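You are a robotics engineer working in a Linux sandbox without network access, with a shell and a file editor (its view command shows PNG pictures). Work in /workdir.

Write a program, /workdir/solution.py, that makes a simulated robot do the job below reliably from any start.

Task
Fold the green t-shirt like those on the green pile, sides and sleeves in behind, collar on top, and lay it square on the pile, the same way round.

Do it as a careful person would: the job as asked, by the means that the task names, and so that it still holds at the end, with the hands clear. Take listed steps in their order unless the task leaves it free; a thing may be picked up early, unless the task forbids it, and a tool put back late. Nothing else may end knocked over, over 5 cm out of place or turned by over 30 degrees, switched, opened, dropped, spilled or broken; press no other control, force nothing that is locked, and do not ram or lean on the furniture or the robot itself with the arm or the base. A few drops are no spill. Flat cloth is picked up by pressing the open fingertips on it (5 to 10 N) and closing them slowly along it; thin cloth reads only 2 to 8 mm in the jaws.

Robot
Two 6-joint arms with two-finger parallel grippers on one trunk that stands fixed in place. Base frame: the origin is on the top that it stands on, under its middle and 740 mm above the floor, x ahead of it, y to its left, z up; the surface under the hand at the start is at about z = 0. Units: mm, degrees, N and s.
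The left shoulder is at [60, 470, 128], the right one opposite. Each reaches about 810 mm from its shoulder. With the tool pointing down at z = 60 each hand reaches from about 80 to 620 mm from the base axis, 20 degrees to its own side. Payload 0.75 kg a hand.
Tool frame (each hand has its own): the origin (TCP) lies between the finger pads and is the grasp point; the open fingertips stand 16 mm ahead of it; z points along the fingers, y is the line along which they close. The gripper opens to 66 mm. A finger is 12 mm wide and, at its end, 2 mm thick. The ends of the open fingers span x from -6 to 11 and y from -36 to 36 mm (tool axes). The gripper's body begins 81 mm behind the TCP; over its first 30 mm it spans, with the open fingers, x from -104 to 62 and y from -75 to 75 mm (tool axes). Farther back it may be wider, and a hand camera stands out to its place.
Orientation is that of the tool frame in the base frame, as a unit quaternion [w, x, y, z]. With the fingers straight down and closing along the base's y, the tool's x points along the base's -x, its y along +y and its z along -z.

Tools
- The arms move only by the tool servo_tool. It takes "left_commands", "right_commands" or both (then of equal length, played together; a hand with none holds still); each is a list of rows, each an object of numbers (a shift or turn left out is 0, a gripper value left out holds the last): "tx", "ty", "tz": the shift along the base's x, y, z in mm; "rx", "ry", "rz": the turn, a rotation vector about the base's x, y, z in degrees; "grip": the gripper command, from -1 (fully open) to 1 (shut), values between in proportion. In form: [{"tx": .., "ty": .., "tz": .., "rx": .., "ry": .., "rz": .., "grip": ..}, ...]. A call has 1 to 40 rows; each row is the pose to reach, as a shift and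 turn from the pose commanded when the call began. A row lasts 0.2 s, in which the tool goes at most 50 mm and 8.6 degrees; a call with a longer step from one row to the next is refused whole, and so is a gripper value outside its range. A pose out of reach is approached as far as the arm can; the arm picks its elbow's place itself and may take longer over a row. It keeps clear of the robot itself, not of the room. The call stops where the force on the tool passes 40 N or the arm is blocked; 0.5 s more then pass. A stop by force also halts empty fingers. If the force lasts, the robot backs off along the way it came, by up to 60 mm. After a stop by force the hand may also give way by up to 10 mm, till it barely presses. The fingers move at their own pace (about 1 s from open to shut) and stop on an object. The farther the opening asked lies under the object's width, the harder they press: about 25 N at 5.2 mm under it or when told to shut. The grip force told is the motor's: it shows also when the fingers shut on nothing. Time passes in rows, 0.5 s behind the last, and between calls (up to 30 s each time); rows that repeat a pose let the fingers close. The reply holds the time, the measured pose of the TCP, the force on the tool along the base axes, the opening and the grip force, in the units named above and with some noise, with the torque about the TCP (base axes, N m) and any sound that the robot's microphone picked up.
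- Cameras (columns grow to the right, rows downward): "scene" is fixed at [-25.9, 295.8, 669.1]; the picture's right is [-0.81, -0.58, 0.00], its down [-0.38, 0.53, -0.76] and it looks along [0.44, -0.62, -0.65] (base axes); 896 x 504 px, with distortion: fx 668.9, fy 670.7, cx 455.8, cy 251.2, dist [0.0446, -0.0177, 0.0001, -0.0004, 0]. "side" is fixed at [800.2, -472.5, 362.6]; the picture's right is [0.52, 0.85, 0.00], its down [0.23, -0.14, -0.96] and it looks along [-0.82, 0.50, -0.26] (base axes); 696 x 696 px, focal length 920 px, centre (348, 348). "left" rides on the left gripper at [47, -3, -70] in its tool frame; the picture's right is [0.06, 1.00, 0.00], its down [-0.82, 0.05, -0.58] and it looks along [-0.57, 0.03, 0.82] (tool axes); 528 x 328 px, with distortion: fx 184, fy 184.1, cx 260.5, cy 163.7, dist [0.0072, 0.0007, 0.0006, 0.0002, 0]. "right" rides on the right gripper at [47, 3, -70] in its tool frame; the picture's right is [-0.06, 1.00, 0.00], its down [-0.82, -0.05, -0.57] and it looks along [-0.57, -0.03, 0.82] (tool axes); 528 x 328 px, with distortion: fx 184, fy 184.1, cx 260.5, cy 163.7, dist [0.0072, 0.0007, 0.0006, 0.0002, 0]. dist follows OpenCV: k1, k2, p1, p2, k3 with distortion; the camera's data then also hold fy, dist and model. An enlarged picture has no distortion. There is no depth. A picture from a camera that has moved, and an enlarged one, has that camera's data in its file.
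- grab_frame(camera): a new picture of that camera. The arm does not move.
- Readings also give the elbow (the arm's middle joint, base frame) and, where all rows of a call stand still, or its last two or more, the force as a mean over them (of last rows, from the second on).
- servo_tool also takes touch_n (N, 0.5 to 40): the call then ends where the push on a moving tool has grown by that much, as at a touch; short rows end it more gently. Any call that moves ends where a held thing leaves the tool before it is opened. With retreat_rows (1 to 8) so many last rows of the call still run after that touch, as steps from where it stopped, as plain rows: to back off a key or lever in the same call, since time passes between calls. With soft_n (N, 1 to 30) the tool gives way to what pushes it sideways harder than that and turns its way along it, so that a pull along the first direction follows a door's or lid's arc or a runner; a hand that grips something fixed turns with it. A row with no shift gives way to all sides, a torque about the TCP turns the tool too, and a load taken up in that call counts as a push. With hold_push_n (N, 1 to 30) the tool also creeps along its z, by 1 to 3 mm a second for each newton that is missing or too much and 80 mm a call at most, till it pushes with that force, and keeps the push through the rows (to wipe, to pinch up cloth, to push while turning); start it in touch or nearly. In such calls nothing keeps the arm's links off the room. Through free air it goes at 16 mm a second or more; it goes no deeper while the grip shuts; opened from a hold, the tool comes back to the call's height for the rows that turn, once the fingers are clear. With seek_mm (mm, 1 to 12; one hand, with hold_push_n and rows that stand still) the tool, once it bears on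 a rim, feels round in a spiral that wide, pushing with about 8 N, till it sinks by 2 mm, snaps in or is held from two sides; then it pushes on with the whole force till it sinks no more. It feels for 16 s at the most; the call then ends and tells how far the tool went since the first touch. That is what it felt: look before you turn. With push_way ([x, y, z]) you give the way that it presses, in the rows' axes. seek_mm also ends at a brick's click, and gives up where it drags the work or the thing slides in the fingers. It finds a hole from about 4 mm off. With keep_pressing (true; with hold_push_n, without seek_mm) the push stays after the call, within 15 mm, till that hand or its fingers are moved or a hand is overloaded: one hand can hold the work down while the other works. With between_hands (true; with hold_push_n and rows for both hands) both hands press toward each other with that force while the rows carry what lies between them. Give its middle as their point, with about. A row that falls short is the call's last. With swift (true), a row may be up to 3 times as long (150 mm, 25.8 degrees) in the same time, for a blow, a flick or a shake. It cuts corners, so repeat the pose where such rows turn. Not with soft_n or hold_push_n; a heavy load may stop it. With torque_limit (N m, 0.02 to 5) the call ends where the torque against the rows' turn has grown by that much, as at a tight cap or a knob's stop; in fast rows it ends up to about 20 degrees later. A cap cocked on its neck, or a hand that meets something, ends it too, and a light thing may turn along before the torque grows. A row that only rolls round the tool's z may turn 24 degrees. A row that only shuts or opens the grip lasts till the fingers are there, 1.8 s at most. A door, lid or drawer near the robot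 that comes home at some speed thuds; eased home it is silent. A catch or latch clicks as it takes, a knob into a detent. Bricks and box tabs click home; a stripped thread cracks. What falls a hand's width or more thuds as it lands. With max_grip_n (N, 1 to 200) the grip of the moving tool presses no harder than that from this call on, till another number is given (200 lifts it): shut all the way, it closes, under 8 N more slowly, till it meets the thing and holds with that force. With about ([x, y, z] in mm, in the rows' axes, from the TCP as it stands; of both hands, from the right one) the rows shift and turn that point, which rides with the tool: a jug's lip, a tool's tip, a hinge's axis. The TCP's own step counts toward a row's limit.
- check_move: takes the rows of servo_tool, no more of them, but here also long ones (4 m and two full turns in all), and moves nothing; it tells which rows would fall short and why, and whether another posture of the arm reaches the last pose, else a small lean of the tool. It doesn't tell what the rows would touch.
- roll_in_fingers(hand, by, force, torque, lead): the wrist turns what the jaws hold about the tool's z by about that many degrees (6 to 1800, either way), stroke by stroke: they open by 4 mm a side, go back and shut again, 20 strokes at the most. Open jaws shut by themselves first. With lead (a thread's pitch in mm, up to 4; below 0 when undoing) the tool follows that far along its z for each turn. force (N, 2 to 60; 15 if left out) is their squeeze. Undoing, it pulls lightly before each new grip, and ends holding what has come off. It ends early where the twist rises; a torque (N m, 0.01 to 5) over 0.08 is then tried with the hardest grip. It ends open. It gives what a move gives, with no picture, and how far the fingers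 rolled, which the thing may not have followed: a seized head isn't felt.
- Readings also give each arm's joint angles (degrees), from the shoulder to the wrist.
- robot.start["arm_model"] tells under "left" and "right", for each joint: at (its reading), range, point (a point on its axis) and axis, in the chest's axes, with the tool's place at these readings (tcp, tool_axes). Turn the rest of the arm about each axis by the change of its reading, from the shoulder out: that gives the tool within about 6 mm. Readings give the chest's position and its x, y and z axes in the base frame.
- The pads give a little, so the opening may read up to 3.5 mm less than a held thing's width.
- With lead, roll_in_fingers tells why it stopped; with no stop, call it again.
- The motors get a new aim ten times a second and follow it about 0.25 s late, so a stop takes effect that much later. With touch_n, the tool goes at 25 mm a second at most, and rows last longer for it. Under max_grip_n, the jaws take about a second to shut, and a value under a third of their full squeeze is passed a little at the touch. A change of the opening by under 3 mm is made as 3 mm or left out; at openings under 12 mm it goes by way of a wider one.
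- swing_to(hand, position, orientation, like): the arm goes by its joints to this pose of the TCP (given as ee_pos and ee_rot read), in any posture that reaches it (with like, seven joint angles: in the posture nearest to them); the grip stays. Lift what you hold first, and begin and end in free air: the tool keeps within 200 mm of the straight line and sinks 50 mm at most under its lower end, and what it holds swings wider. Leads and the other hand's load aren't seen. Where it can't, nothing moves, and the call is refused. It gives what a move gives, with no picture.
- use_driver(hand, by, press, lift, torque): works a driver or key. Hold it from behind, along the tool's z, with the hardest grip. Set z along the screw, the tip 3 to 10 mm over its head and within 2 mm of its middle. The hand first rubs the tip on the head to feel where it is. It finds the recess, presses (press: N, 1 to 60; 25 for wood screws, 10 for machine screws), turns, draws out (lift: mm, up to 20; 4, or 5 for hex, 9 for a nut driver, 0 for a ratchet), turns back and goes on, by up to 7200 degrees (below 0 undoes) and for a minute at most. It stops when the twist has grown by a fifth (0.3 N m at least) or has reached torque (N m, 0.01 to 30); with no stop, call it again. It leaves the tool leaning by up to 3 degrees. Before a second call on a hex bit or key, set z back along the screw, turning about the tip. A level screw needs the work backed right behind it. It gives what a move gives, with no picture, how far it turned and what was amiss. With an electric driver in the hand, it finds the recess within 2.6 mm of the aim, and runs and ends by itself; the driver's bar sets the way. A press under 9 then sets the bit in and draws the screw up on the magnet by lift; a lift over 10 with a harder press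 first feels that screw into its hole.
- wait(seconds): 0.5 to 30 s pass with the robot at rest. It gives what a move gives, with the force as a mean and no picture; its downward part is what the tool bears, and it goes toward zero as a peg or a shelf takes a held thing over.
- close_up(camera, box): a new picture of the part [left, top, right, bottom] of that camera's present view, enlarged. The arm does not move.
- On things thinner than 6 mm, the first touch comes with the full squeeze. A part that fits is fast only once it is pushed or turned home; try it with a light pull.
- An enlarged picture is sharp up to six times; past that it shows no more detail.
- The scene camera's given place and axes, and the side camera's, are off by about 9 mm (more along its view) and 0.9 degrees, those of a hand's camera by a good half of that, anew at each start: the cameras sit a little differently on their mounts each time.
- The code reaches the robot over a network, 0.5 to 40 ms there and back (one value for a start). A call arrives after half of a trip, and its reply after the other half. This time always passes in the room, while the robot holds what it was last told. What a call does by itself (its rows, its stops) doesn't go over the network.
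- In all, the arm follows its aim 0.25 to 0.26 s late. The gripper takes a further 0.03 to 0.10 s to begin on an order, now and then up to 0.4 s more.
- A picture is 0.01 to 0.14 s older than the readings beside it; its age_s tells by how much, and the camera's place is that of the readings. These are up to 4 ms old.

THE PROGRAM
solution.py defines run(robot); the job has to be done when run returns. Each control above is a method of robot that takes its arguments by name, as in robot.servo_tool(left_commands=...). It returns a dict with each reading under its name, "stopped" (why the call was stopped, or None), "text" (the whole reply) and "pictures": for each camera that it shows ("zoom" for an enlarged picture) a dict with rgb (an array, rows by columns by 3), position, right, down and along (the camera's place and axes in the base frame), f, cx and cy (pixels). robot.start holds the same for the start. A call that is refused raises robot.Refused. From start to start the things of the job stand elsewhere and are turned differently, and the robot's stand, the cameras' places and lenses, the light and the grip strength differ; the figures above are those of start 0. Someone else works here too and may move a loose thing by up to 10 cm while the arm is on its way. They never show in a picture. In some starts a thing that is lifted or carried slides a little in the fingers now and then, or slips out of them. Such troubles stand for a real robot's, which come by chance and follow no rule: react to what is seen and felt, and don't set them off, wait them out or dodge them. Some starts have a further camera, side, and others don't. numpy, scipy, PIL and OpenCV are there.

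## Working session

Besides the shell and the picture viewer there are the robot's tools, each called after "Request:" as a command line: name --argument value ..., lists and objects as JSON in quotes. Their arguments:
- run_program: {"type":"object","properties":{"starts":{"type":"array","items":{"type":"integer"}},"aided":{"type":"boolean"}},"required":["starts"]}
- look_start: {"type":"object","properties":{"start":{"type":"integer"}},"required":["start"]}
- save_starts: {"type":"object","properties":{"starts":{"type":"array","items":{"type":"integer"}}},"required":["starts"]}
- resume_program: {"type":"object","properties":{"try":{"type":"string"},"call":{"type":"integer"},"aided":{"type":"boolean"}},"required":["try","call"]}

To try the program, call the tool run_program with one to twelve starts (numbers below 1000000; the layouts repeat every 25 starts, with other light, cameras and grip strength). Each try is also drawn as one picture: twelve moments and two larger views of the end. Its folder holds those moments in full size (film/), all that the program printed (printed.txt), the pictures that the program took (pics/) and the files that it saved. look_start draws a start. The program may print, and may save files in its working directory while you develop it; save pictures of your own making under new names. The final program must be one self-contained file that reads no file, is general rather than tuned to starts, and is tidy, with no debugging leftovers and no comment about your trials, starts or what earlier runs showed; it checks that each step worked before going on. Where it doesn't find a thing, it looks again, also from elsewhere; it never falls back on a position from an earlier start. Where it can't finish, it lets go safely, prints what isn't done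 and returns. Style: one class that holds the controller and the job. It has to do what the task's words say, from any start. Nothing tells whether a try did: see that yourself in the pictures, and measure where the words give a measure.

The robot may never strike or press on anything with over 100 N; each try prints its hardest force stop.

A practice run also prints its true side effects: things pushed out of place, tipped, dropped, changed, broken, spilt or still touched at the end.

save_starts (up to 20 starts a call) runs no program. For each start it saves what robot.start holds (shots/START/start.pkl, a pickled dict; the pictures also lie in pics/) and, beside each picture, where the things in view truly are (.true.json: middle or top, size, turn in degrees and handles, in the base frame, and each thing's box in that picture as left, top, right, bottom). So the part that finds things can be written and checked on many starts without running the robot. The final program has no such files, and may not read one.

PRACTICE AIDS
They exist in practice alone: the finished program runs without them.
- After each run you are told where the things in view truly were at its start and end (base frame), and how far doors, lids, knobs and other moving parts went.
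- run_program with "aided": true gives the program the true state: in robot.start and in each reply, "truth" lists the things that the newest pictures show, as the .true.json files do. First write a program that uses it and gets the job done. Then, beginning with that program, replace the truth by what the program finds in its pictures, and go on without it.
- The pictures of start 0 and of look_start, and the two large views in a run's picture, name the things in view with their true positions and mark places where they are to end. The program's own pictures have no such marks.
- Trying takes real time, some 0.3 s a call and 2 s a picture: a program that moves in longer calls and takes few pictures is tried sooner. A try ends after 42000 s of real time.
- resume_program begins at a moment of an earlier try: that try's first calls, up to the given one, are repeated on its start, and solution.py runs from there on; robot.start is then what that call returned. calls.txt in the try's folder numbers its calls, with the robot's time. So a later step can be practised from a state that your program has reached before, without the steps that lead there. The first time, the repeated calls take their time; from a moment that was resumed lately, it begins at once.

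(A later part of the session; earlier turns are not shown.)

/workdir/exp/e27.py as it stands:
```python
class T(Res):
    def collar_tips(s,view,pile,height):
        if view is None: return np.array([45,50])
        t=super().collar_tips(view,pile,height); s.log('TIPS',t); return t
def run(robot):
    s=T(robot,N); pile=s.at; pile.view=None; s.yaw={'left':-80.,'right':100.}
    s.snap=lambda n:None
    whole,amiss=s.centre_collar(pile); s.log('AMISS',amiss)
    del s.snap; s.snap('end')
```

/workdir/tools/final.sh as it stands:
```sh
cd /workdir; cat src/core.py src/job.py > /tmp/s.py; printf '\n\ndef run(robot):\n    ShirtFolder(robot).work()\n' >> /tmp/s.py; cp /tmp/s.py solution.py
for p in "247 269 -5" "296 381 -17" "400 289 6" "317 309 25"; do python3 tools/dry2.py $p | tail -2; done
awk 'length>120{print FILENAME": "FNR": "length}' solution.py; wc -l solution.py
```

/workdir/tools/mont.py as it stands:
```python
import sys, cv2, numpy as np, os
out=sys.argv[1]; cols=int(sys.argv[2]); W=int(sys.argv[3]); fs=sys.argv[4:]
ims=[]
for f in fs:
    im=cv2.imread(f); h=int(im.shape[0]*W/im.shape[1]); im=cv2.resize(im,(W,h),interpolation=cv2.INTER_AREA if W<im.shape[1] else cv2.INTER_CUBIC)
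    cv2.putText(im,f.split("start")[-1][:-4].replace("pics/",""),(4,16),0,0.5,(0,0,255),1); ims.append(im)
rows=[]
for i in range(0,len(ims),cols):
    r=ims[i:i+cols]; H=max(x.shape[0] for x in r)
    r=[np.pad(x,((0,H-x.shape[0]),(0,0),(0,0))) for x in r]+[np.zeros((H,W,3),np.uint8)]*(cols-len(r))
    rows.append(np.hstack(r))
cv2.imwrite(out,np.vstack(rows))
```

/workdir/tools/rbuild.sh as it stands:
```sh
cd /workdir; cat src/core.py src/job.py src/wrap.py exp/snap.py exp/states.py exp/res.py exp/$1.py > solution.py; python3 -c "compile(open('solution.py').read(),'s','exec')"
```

View /workdir/view/m.jpg

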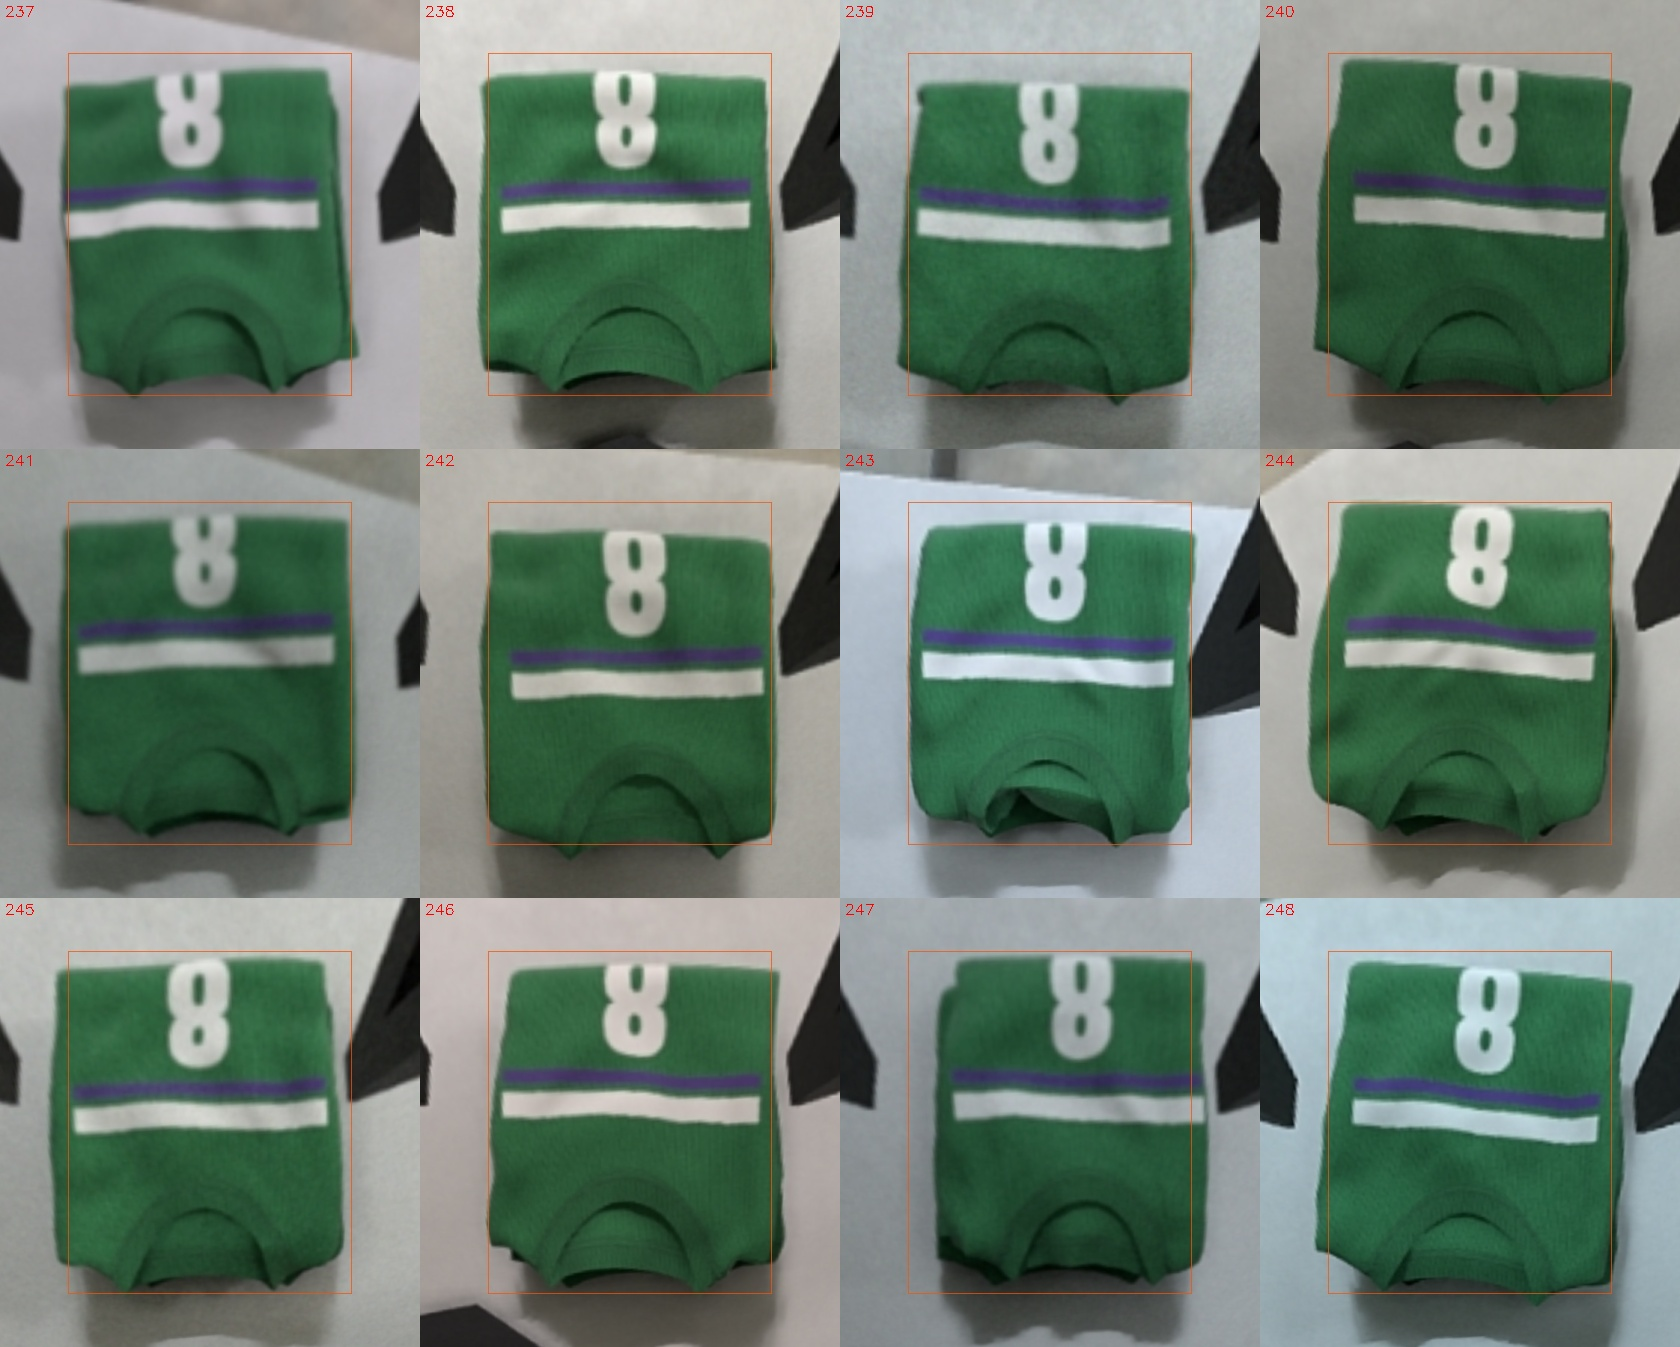

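```bash
cd /workdir && sed -i "s/s.snap=lambda n:None/s.snap=lambda n:None; s.stage='sm'/" exp/e27.py && bash tools/rbuild.sh e27; echo "N=243" >> solution.py; rm -f view/m.jpg
```

```text
(no output)
```

Request:
resume_program --try "039_start243" --call 134 --aided true

```text
start 243: the program ran to its end; ended at 226 s after 21 calls; force stops 0; side effects: sports pile was pushed out of place; picture: runs/043_start243/film.png
truly, at the start (base frame, mm): green t-shirt middle [279.0, -100.0, 2.0], its own corners (two of the hem, then the upper outer ends) [[510.0, 67.0, 2.0], [510.0, -266.0, 2.0], [164.0, -352.0, 3.0], [164.0, 152.0, 3.0]], the middle of its top edge [76.0, -100.0, 2.0], 100% lying open; folded green t-shirt middle [400.0, 289.0, 31.0], turned 96.0 degrees; folded green t-shirt middle [398.0, 293.0, 10.0], turned 94.0 degrees
truly, at the end (base frame, mm): green t-shirt middle [419.0, 145.0, 53.0], its own corners (two of the hem, then the upper outer ends) [[325.0, 100.0, 43.0], [324.0, 162.0, 44.0], [397.0, 91.0, 52.0], [391.0, 196.0, 55.0]], the middle of its top edge [314.0, 133.0, 44.0], 26% lying open; folded green t-shirt middle [416.0, 145.0, 31.0], turned 99.0 degrees; folded green t-shirt middle [414.0, 145.0, 10.0], turned 97.0 degrees
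```

```bash
cd /workdir && echo "N=210" >> solution.py
```

```text
(no output)
```

Request:
resume_program --try "023_start210" --call 134 --aided true

```text
start 210: the program ran to its end; ended at 252 s after 32 calls; force stops 0; side effects: sports pile was pushed out of place; picture: runs/044_start210/film.png
truly, at the start (base frame, mm): green t-shirt middle [279.0, -100.0, 2.0], its own corners (two of the hem, then the upper outer ends) [[510.0, 67.0, 2.0], [510.0, -266.0, 2.0], [164.0, -352.0, 3.0], [164.0, 152.0, 3.0]], the middle of its top edge [76.0, -100.0, 2.0], 100% lying open; folded green t-shirt middle [384.0, 286.0, 31.0], turned 98.0 degrees; folded green t-shirt middle [382.0, 289.0, 10.0], turned 96.0 degrees
truly, at the end (base frame, mm): green t-shirt middle [412.0, 155.0, 53.0], its own corners (two of the hem, then the upper outer ends) [[323.0, 95.0, 44.0], [307.0, 182.0, 43.0], [402.0, 110.0, 48.0], [408.0, 187.0, 51.0]], the middle of its top edge [304.0, 143.0, 43.0], 28% lying open; folded green t-shirt middle [401.0, 150.0, 31.0], turned 100.0 degrees; folded green t-shirt middle [399.0, 150.0, 10.0], turned 97.0 degrees
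```

```bash
cd /workdir; cp src/final_037.py solution.py; A=$(ls -d runs/04*_start243 | tail -1); B=$(ls -d runs/04*_start210 | tail -1); for d in $A $B; do cut -c1-220 $d/log.txt | grep -E "SNAP|REL|TIPS|BOX|no |AMISS|TEXT"; done; python3 tools/mont.py view/m.jpg 5 340 $(ls $A/v*.jpg $B/v*.jpg | grep -v sm_side)
```

```text
BOX sm [414.8 146.1] 6.5 L 212.9 W 182.7 fill 0.722 collar -3.8 top 41.0
  REL sm -91,85 -102,-78 93,-92 98,83 mid [4. 0.] neck [-89.   7.] 48.0 top 78.0 low [-2.  0.]
TIPS [44 38]
BOX sm [412.6 144.4] 6.5 L 215.6 W 183.0 fill 0.726 collar -4.6 top 41.0
  REL sm -93,88 -104,-82 93,-92 97,83 mid [ 3. -0.] neck [-103.    4.] 44.0 top 78.0 low [-2.  0.]
TIPS [52 45]
AMISS 4.5
  SNAP end | corners -95,92,55 -110,-77,64 87,-92,57 96,82,55 | own -101,-25,43 -91,36,44 -32,-47,52 -19,57,55 | mid -1,2,53 | neck -106,9,44 | top 78.0 | hands -42,-1,295 -167,-264,221
BOX sm [405.7 153.6] 10.0 L 220.0 W 195.0 fill 0.721 collar -4.9 top 41.0
  REL sm -83,103 -83,-96 104,-92 111,95 mid [14.  4.] neck [-92.  14.] 43.0 top 72.0 low [-2.  0.]
TIPS [44 39]
BOX sm [405.7 153.6] 10.0 L 220.0 W 195.0 fill 0.72 collar -4.7 top 41.0
  REL sm -86,101 -83,-96 104,-92 110,95 mid [13.  4.] neck [-94.  12.] 43.0 top 72.0 low [-2.  0.]
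TIPS [41 43]
BOX sm [404.7 153.1] 9.0 L 220.3 W 194.6 fill 0.723 collar -7.1 top 41.0
  REL sm -88,102 -83,-96 104,-92 109,95 mid [12.  3.] neck [-97.  10.] 43.0 top 73.0 low [-2.  0.]
TIPS [58 44]
AMISS 8.5
  SNAP end | corners -93,104,54 -88,-94,42 98,-90,48 104,98,55 | own -92,-38,44 -92,50,43 -11,-37,48 8,37,51 | mid 6,5,53 | neck -102,12,43 | top 73.0 | hands -40,-2,295 -153,-272,219
```

View /workdir/view/m.jpg

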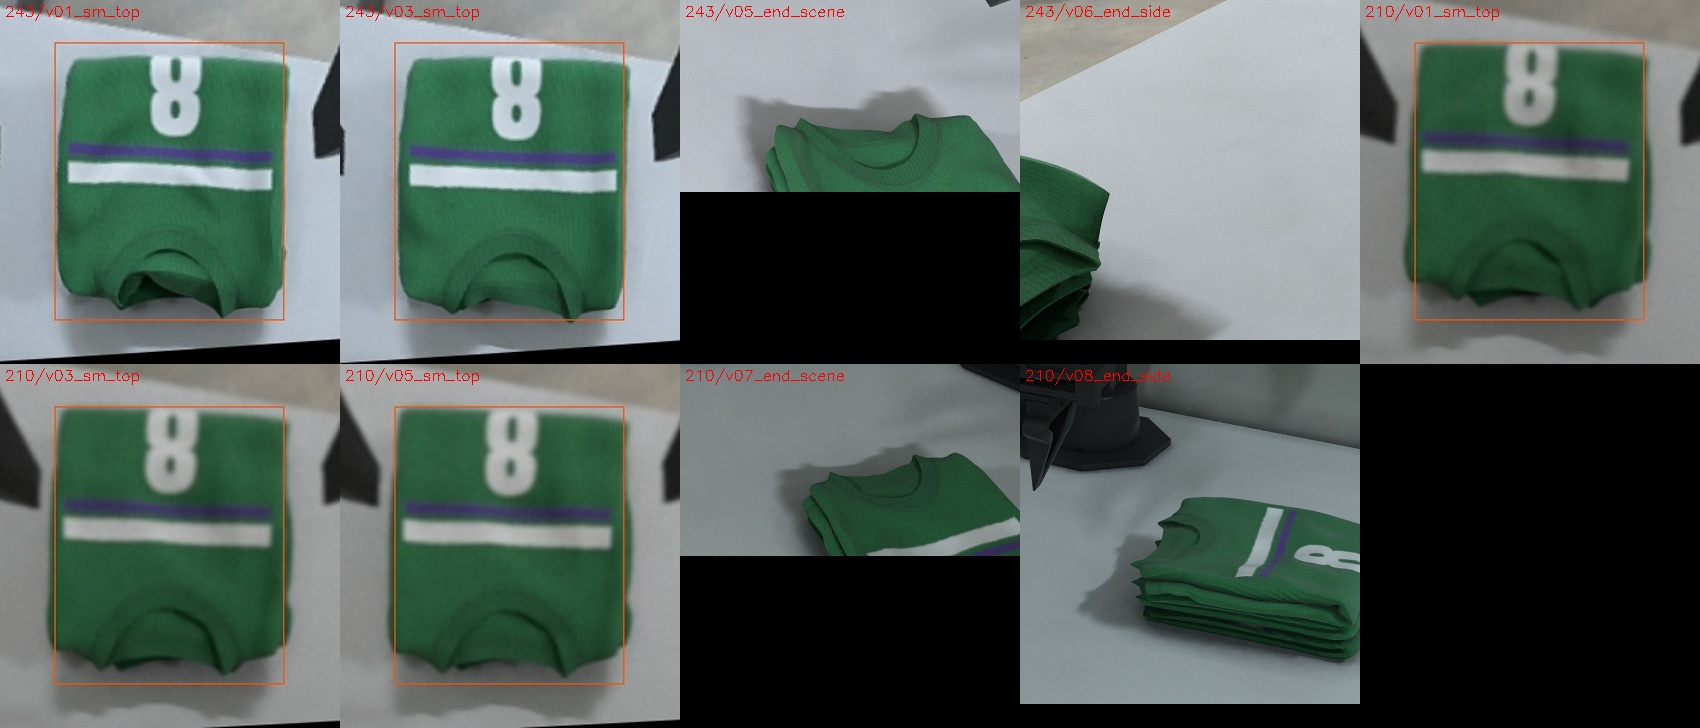

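```bash
cd /workdir && bash tools/final.sh && cp solution.py src/final_045.py && diff src/final_037.py solution.py; grep -nE "open\(|pickle|imwrite|truth|import |print\(" solution.py
```

```text
The shirt lies folded on the pile.
The shirt lies folded on the pile.
The shirt lies folded on the pile.
The shirt lies folded on the pile.
914 solution.py
850c850
<         """Stroke the collar's tips over those of the pile; gives the stack's box and how far a tip is left off."""
---
>         """Stroke the collar's tips over those of the pile; gives the stack's box and how far they are left off."""
856c856
<             amiss = abs(tips - due).max()
---
>             amiss = max(*abs(tips - due), np.sum(due - tips))   # off to a side, or puckered between the tips
7:from types import SimpleNamespace
9:import cv2
10:import numpy as np
11:from scipy.ndimage import map_coordinates
12:from scipy.spatial.transform import Rotation
903:                print(f"Stopped: {error}. Not done: {', '.join(name for name, _ in steps[index:])}.")
909:            print("The shirt lies folded on the pile.")
```

Request:
run_program --starts '[249,250,251,252,253,254,255,256,257,258,259,260]'

```text
start 249: the program ran to its end; ended at 233 s after 151 calls; force stops 0; side effects: none; picture: runs/045_start249/film.png
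truly, at the start (base frame, mm): green t-shirt middle [279.0, -100.0, 2.0], its own corners (two of the hem, then the upper outer ends) [[510.0, 67.0, 2.0], [510.0, -266.0, 2.0], [164.0, -352.0, 3.0], [164.0, 152.0, 3.0]], the middle of its top edge [76.0, -100.0, 2.0], 100% lying open; folded green t-shirt middle [381.0, 242.0, 31.0], turned 80.0 degrees; folded green t-shirt middle [385.0, 255.0, 10.0], turned 78.0 degrees
truly, at the end (base frame, mm): green t-shirt middle [388.0, 244.0, 54.0], its own corners (two of the hem, then the upper outer ends) [[284.0, 221.0, 49.0], [290.0, 290.0, 50.0], [364.0, 201.0, 51.0], [390.0, 293.0, 55.0]], the middle of its top edge [300.0, 266.0, 50.0], 26% lying open; folded green t-shirt middle [381.0, 243.0, 31.0], turned 79.0 degrees; folded green t-shirt middle [381.0, 251.0, 10.0], turned 78.0 degrees
The shirt lies folded on the pile.

start 250: the program ran to its end; ended at 227 s after 151 calls; force stops 0; side effects: none; picture: runs/045_start250/film.png
truly, at the start (base frame, mm): green t-shirt middle [279.0, -100.0, 2.0], its own corners (two of the hem, then the upper outer ends) [[510.0, 67.0, 2.0], [510.0, -266.0, 2.0], [164.0, -352.0, 3.0], [164.0, 152.0, 3.0]], the middle of its top edge [76.0, -100.0, 2.0], 100% lying open; folded green t-shirt middle [388.0, 282.0, 31.0], turned 80.0 degrees; folded green t-shirt middle [391.0, 294.0, 10.0], turned 77.0 degrees
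truly, at the end (base frame, mm): green t-shirt middle [397.0, 287.0, 52.0], its own corners (two of the hem, then the upper outer ends) [[297.0, 268.0, 57.0], [306.0, 337.0, 47.0], [362.0, 239.0, 53.0], [389.0, 341.0, 55.0]], the middle of its top edge [286.0, 298.0, 46.0], 28% lying open; folded green t-shirt middle [386.0, 283.0, 31.0], turned 78.0 degrees; folded green t-shirt middle [387.0, 290.0, 10.0], turned 77.0 degrees
The shirt lies folded on the pile.

start 251: the program ran to its end; ended at 242 s after 154 calls; force stops 0; side effects: none; picture: runs/045_start251/film.png
truly, at the start (base frame, mm): green t-shirt middle [279.0, -100.0, 2.0], its own corners (two of the hem, then the upper outer ends) [[510.0, 67.0, 2.0], [511.0, -266.0, 2.0], [164.0, -352.0, 3.0], [164.0, 153.0, 3.0]], the middle of its top edge [76.0, -100.0, 2.0], 100% lying open; folded green t-shirt middle [374.0, 284.0, 31.0], turned 107.0 degrees; folded green t-shirt middle [372.0, 287.0, 10.0], turned 104.0 degrees
truly, at the end (base frame, mm): green t-shirt middle [376.0, 295.0, 54.0], its own corners (two of the hem, then the upper outer ends) [[303.0, 212.0, 48.0], [263.0, 319.0, 43.0], [372.0, 255.0, 47.0], [364.0, 322.0, 51.0]], the middle of its top edge [276.0, 257.0, 43.0], 28% lying open; folded green t-shirt middle [375.0, 294.0, 31.0], turned 107.0 degrees; folded green t-shirt middle [372.0, 291.0, 10.0], turned 105.0 degrees
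The shirt lies folded on the pile.

start 252: the program ran to its end; ended at 253 s after 161 calls; force stops 0; side effects: none; picture: runs/045_start252/film.png
truly, at the start (base frame, mm): green t-shirt middle [279.0, -100.0, 2.0], its own corners (two of the hem, then the upper outer ends) [[510.0, 67.0, 2.0], [510.0, -266.0, 2.0], [164.0, -352.0, 3.0], [164.0, 152.0, 3.0]], the middle of its top edge [76.0, -100.0, 2.0], 100% lying open; folded green t-shirt middle [247.0, 269.0, 31.0], turned 85.0 degrees; folded green t-shirt middle [249.0, 282.0, 10.0], turned 83.0 degrees
truly, at the end (base frame, mm): green t-shirt middle [259.0, 259.0, 52.0], its own corners (two of the hem, then the upper outer ends) [[164.0, 246.0, 50.0], [167.0, 295.0, 55.0], [221.0, 216.0, 53.0], [239.0, 313.0, 55.0]], the middle of its top edge [152.0, 280.0, 45.0], 28% lying open; folded green t-shirt middle [253.0, 275.0, 31.0], turned 83.0 degrees; folded green t-shirt middle [251.0, 273.0, 10.0], turned 82.0 degrees
The shirt lies folded on the pile.

start 253: the program ran to its end; ended at 265 s after 171 calls; force stops 0; side effects: none; picture: runs/045_start253/film.png
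truly, at the start (base frame, mm): green t-shirt middle [279.0, -100.0, 2.0], its own corners (two of the hem, then the upper outer ends) [[510.0, 67.0, 2.0], [511.0, -266.0, 2.0], [164.0, -352.0, 3.0], [164.0, 153.0, 3.0]], the middle of its top edge [76.0, -100.0, 2.0], 100% lying open; folded green t-shirt middle [350.0, 247.0, 31.0], turned 94.0 degrees; folded green t-shirt middle [348.0, 253.0, 10.0], turned 92.0 degrees
truly, at the end (base frame, mm): green t-shirt middle [354.0, 252.0, 54.0], its own corners (two of the hem, then the upper outer ends) [[273.0, 220.0, 50.0], [264.0, 275.0, 44.0], [322.0, 201.0, 54.0], [335.0, 298.0, 57.0]], the middle of its top edge [247.0, 255.0, 43.0], 27% lying open; folded green t-shirt middle [354.0, 249.0, 31.0], turned 93.0 degrees; folded green t-shirt middle [350.0, 249.0, 10.0], turned 92.0 degrees
The shirt lies folded on the pile.

start 254: the program ran to its end; ended at 309 s after 192 calls; force stops 0; side effects: none; picture: runs/045_start254/film.png
truly, at the start (base frame, mm): green t-shirt middle [279.0, -100.0, 2.0], its own corners (two of the hem, then the upper outer ends) [[510.0, 67.0, 2.0], [511.0, -266.0, 2.0], [164.0, -352.0, 3.0], [164.0, 153.0, 3.0]], the middle of its top edge [76.0, -100.0, 2.0], 100% lying open; folded green t-shirt middle [358.0, 368.0, 31.0], turned 90.0 degrees; folded green t-shirt middle [359.0, 377.0, 10.0], turned 88.0 degrees
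truly, at the end (base frame, mm): green t-shirt middle [374.0, 365.0, 53.0], its own corners (two of the hem, then the upper outer ends) [[280.0, 344.0, 51.0], [281.0, 410.0, 48.0], [325.0, 345.0, 49.0], [368.0, 369.0, 51.0]], the middle of its top edge [263.0, 360.0, 43.0], 29% lying open; folded green t-shirt middle [362.0, 367.0, 31.0], turned 89.0 degrees; folded green t-shirt middle [361.0, 368.0, 10.0], turned 87.0 degrees
The shirt lies folded on the pile.

start 255: the program ran to its end; ended at 242 s after 151 calls; force stops 0; side effects: none; picture: runs/045_start255/film.png
truly, at the start (base frame, mm): green t-shirt middle [279.0, -100.0, 2.0], its own corners (two of the hem, then the upper outer ends) [[510.0, 67.0, 2.0], [510.0, -266.0, 2.0], [164.0, -352.0, 3.0], [164.0, 152.0, 3.0]], the middle of its top edge [76.0, -100.0, 2.0], 100% lying open; folded green t-shirt middle [359.0, 378.0, 31.0], turned 93.0 degrees; folded green t-shirt middle [358.0, 385.0, 10.0], turned 91.0 degrees
truly, at the end (base frame, mm): green t-shirt middle [359.0, 382.0, 54.0], its own corners (two of the hem, then the upper outer ends) [[266.0, 356.0, 44.0], [260.0, 414.0, 44.0], [337.0, 343.0, 51.0], [368.0, 380.0, 51.0]], the middle of its top edge [247.0, 375.0, 43.0], 27% lying open; folded green t-shirt middle [348.0, 381.0, 31.0], turned 93.0 degrees; folded green t-shirt middle [346.0, 381.0, 10.0], turned 91.0 degrees
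The shirt lies folded on the pile.

start 256: the program ran to its end; ended at 246 s after 154 calls; force stops 0; side effects: none; picture: runs/045_start256/film.png
truly, at the start (base frame, mm): green t-shirt middle [279.0, -100.0, 2.0], its own corners (two of the hem, then the upper outer ends) [[510.0, 67.0, 2.0], [511.0, -266.0, 2.0], [164.0, -352.0, 3.0], [164.0, 153.0, 3.0]], the middle of its top edge [76.0, -100.0, 2.0], 100% lying open; folded green t-shirt middle [317.0, 309.0, 31.0], turned 115.0 degrees; folded green t-shirt middle [315.0, 319.0, 10.0], turned 113.0 degrees
truly, at the end (base frame, mm): green t-shirt middle [322.0, 326.0, 54.0], its own corners (two of the hem, then the upper outer ends) [[250.0, 238.0, 46.0], [210.0, 318.0, 43.0], [330.0, 285.0, 47.0], [329.0, 343.0, 51.0]], the middle of its top edge [238.0, 277.0, 49.0], 27% lying open; folded green t-shirt middle [320.0, 319.0, 31.0], turned 114.0 degrees; folded green t-shirt middle [319.0, 323.0, 10.0], turned 113.0 degrees
The shirt lies folded on the pile.

start 257: the program ran to its end; ended at 238 s after 151 calls; force stops 0; side effects: none; picture: runs/045_start257/film.png
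truly, at the start (base frame, mm): green t-shirt middle [279.0, -100.0, 2.0], its own corners (two of the hem, then the upper outer ends) [[510.0, 67.0, 2.0], [511.0, -266.0, 2.0], [164.0, -352.0, 3.0], [164.0, 153.0, 3.0]], the middle of its top edge [76.0, -100.0, 2.0], 100% lying open; folded green t-shirt middle [357.0, 386.0, 31.0], turned 82.0 degrees; folded green t-shirt middle [360.0, 399.0, 10.0], turned 79.0 degrees
truly, at the end (base frame, mm): green t-shirt middle [363.0, 388.0, 54.0], its own corners (two of the hem, then the upper outer ends) [[262.0, 365.0, 50.0], [278.0, 437.0, 51.0], [354.0, 356.0, 47.0], [368.0, 419.0, 50.0]], the middle of its top edge [280.0, 402.0, 48.0], 27% lying open; folded green t-shirt middle [357.0, 387.0, 31.0], turned 79.0 degrees
The shirt lies folded on the pile.

start 258: the program ran to its end; ended at 252 s after 154 calls; force stops 0; side effects: none; picture: runs/045_start258/film.png
truly, at the start (base frame, mm): green t-shirt middle [279.0, -100.0, 2.0], its own corners (two of the hem, then the upper outer ends) [[510.0, 67.0, 2.0], [510.0, -266.0, 2.0], [164.0, -352.0, 3.0], [164.0, 152.0, 3.0]], the middle of its top edge [76.0, -100.0, 2.0], 100% lying open; folded green t-shirt middle [349.0, 352.0, 31.0], turned 113.0 degrees; folded green t-shirt middle [346.0, 361.0, 10.0], turned 111.0 degrees
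truly, at the end (base frame, mm): green t-shirt middle [352.0, 368.0, 52.0], its own corners (two of the hem, then the upper outer ends) [[276.0, 289.0, 46.0], [246.0, 358.0, 47.0], [348.0, 310.0, 51.0], [322.0, 394.0, 53.0]], the middle of its top edge [251.0, 317.0, 45.0], 29% lying open; folded green t-shirt middle [347.0, 363.0, 31.0], turned 112.0 degrees; folded green t-shirt middle [346.0, 365.0, 10.0], turned 111.0 degrees
The shirt lies folded on the pile.

start 259: the program ran to its end; ended at 276 s after 185 calls; force stops 0; side effects: none; picture: runs/045_start259/film.png
truly, at the start (base frame, mm): green t-shirt middle [279.0, -100.0, 2.0], its own corners (two of the hem, then the upper outer ends) [[510.0, 67.0, 2.0], [510.0, -266.0, 2.0], [164.0, -352.0, 3.0], [164.0, 152.0, 3.0]], the middle of its top edge [76.0, -100.0, 2.0], 100% lying open; folded green t-shirt middle [271.0, 291.0, 31.0], turned 74.0 degrees; folded green t-shirt middle [276.0, 298.0, 10.0], turned 71.0 degrees
truly, at the end (base frame, mm): green t-shirt middle [260.0, 300.0, 53.0], its own corners (two of the hem, then the upper outer ends) [[164.0, 314.0, 46.0], [183.0, 358.0, 43.0], [203.0, 270.0, 56.0], [274.0, 360.0, 59.0]], the middle of its top edge [170.0, 369.0, 42.0], 28% lying open; folded green t-shirt middle [261.0, 286.0, 31.0], turned 72.0 degrees; folded green t-shirt middle [262.0, 288.0, 10.0], turned 71.0 degrees
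Stopped: the shirt does not lie collar up on the pile. Not done: laying it on the pile.

start 260: the program ran to its end; ended at 234 s after 151 calls; force stops 0; side effects: none; picture: runs/045_start260/film.png
truly, at the start (base frame, mm): green t-shirt middle [279.0, -100.0, 2.0], its own corners (two of the hem, then the upper outer ends) [[510.0, 67.0, 2.0], [510.0, -266.0, 2.0], [164.0, -352.0, 3.0], [164.0, 152.0, 3.0]], the middle of its top edge [76.0, -100.0, 2.0], 100% lying open; folded green t-shirt middle [384.0, 286.0, 31.0], turned 98.0 degrees; folded green t-shirt middle [382.0, 289.0, 10.0], turned 96.0 degrees
truly, at the end (base frame, mm): green t-shirt middle [400.0, 299.0, 53.0], its own corners (two of the hem, then the upper outer ends) [[310.0, 243.0, 48.0], [296.0, 343.0, 43.0], [383.0, 250.0, 51.0], [373.0, 347.0, 55.0]], the middle of its top edge [290.0, 281.0, 43.0], 28% lying open; folded green t-shirt middle [385.0, 293.0, 31.0], turned 98.0 degrees; folded green t-shirt middle [382.0, 289.0, 10.0], turned 97.0 degrees
The shirt lies folded on the pile.
```

Request:
save_starts --starts '[249,250,251,252,253,254,255,256,257,258,259,260]'

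```text
shots/249: start.pkl, pics/000_scene.true.json, pics/000_right.true.json, pics/000_left.true.json, pics/000_side.true.json
shots/250: start.pkl, pics/000_scene.true.json, pics/000_right.true.json, pics/000_left.true.json, pics/000_side.true.json
shots/251: start.pkl, pics/000_scene.true.json, pics/000_right.true.json, pics/000_left.true.json, pics/000_side.true.json
shots/252: start.pkl, pics/000_scene.true.json, pics/000_right.true.json, pics/000_left.true.json, pics/000_side.true.json
shots/253: start.pkl, pics/000_scene.true.json, pics/000_right.true.json, pics/000_left.true.json, pics/000_side.true.json
shots/254: start.pkl, pics/000_scene.true.json, pics/000_right.true.json, pics/000_left.true.json, pics/000_side.true.json
shots/255: start.pkl, pics/000_scene.true.json, pics/000_right.true.json, pics/000_left.true.json, pics/000_side.true.json
shots/256: start.pkl, pics/000_scene.true.json, pics/000_right.true.json, pics/000_left.true.json, pics/000_side.true.json
shots/257: start.pkl, pics/000_scene.true.json, pics/000_right.true.json, pics/000_left.true.json, pics/000_side.true.json
shots/258: start.pkl, pics/000_scene.true.json, pics/000_right.true.json, pics/000_left.true.json, pics/000_side.true.json
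shots/259: start.pkl, pics/000_scene.true.json, pics/000_right.true.json, pics/000_left.true.json, pics/000_side.true.json
shots/260: start.pkl, pics/000_scene.true.json, pics/000_right.true.json, pics/000_left.true.json, pics/000_side.true.json
```

```bash
cd /workdir && cat > view/t045.txt <<'EOF'
249 381 242 388 244 300 266 381 243 79
250 388 282 397 287 286 298 386 283 78
251 374 284 376 295 276 257 375 294 107
252 247 269 259 259 152 280 253 275 83
253 350 247 354 252 247 255 354 249 93
254 358 368 374 365 263 360 362 367 89
255 359 378 359 382 247 375 348 381 93
256 317 309 322 326 238 277 320 319 114
257 357 386 363 388 280 402 357 387 79
258 349 352 352 368 251 317 347 363 112
259 271 291 260 300 170 369 261 286 72
260 384 286 400 299 290 281 385 293 98
EOF
python3 tools/judge.py 045 view/t045.txt && python3 tools/mont.py view/m.jpg 4 420 view/j/start249.jpg view/j/start25?.jpg view/j/start260.jpg; cat tools/judge.py
```

```text
249 stack 213x190 (pile 222x177) turn  1.0 | true mid   7   2 neck  -84   7 | pile moved 1
250 stack 224x185 (pile 222x177) turn  0.0 | true mid  10   6 neck -101  -6 | pile moved 2
251 stack 214x197 (pile 222x175) turn  0.0 | true mid   1   1 neck -105  -6 | pile moved 10
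252 stack 228x188 (pile 226x179) turn -2.5 | true mid   8 -15 neck -101  -7 | pile moved 8
253 stack 218x185 (pile 223x178) turn -1.0 | true mid   0   3 neck -107  12 | pile moved 4
254 stack 231x197 (pile 226x179) turn -1.5 | true mid  12  -2 neck  -99  -9 | pile moved 4
255 stack 226x183 (pile 223x176) turn -1.0 | true mid  11   0 neck -101  -1 | pile moved 11
256 stack 216x194 (pile 224x179) turn  5.0 | true mid   5   6 neck  -92  -5 | pile moved 10
257 stack 210x193 (pile 223x175) turn  1.5 | true mid   6   2 neck  -78   0 | pile moved 1
258 stack 226x185 (pile 224x177) turn  2.0 | true mid   7   3 neck -106  -7 | pile moved 11
259 stack 235x188 (pile 226x178) turn -9.0 | true mid  -5  13 neck -112  51 | pile moved 11
260 stack 226x193 (pile 222x177) turn  0.0 | true mid  16   4 neck  -96   1 | pile moved 7
# usage: judge.py RUN table ; table rows: start  homex homey  midx midy  neckx necky  pilex piley yaw
import sys,glob,json,pickle,os,numpy as np,cv2
run_,tab=sys.argv[1:3]
exec(open('/workdir/solution.py').read())
class R: pass
def pic(p):
    d=json.load(open(p[:-4]+'.json')); d['rgb']=cv2.imread(p)[...,::-1].copy(); return d
os.makedirs('/workdir/view/j',exist_ok=True)
for row in np.loadtxt(tab,ndmin=2):
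    n=int(row[0]); d=f'/workdir/runs/{run_}_start{n}'
    r=R(); r.start=pickle.load(open(f'/workdir/shots/{n}/start.pkl','rb'))
    P=[p for p in sorted(glob.glob(d+'/pics/*.png')) if '/000_' not in p]; it=iter(P)
    f=ShirtFolder(r); f.park=lambda *a:None; f.look_from=lambda h,p: f.view_of(h,pic(next(it)))
    f.survey_shirt(); f.find_pile()
    off=f.pile.middle-row[1:3]; c=row[7:9]; h=row[9]-90; A=f.axes(h)
    v=f.view_of('left',pic(P[-1])); b=f.measure(v,c,h,56)
    im=f.plan_view(v,f.grid(c+off,h+180,150,140,.5),56)[0].copy()
    cv2.rectangle(im,(280-189,300-229),(280+189,300+229),(255,80,0),1)
    cv2.imwrite(f'/workdir/view/j/start{n}.jpg',im[...,::-1])
    mid,neck=(row[3:5]-c)@A.T,(row[5:7]-c)@A.T
    print(n,'stack %.0fx%.0f (pile %.0fx%.0f) turn %4.1f'%(b.length,b.width,f.pile.length,f.pile.width,b.heading-h),'| true mid %3.0f %3.0f neck %4.0f %3.0f'%(*mid,*neck),'| pile moved %.0f'%np.linalg.norm(c-row[1:3]))
```

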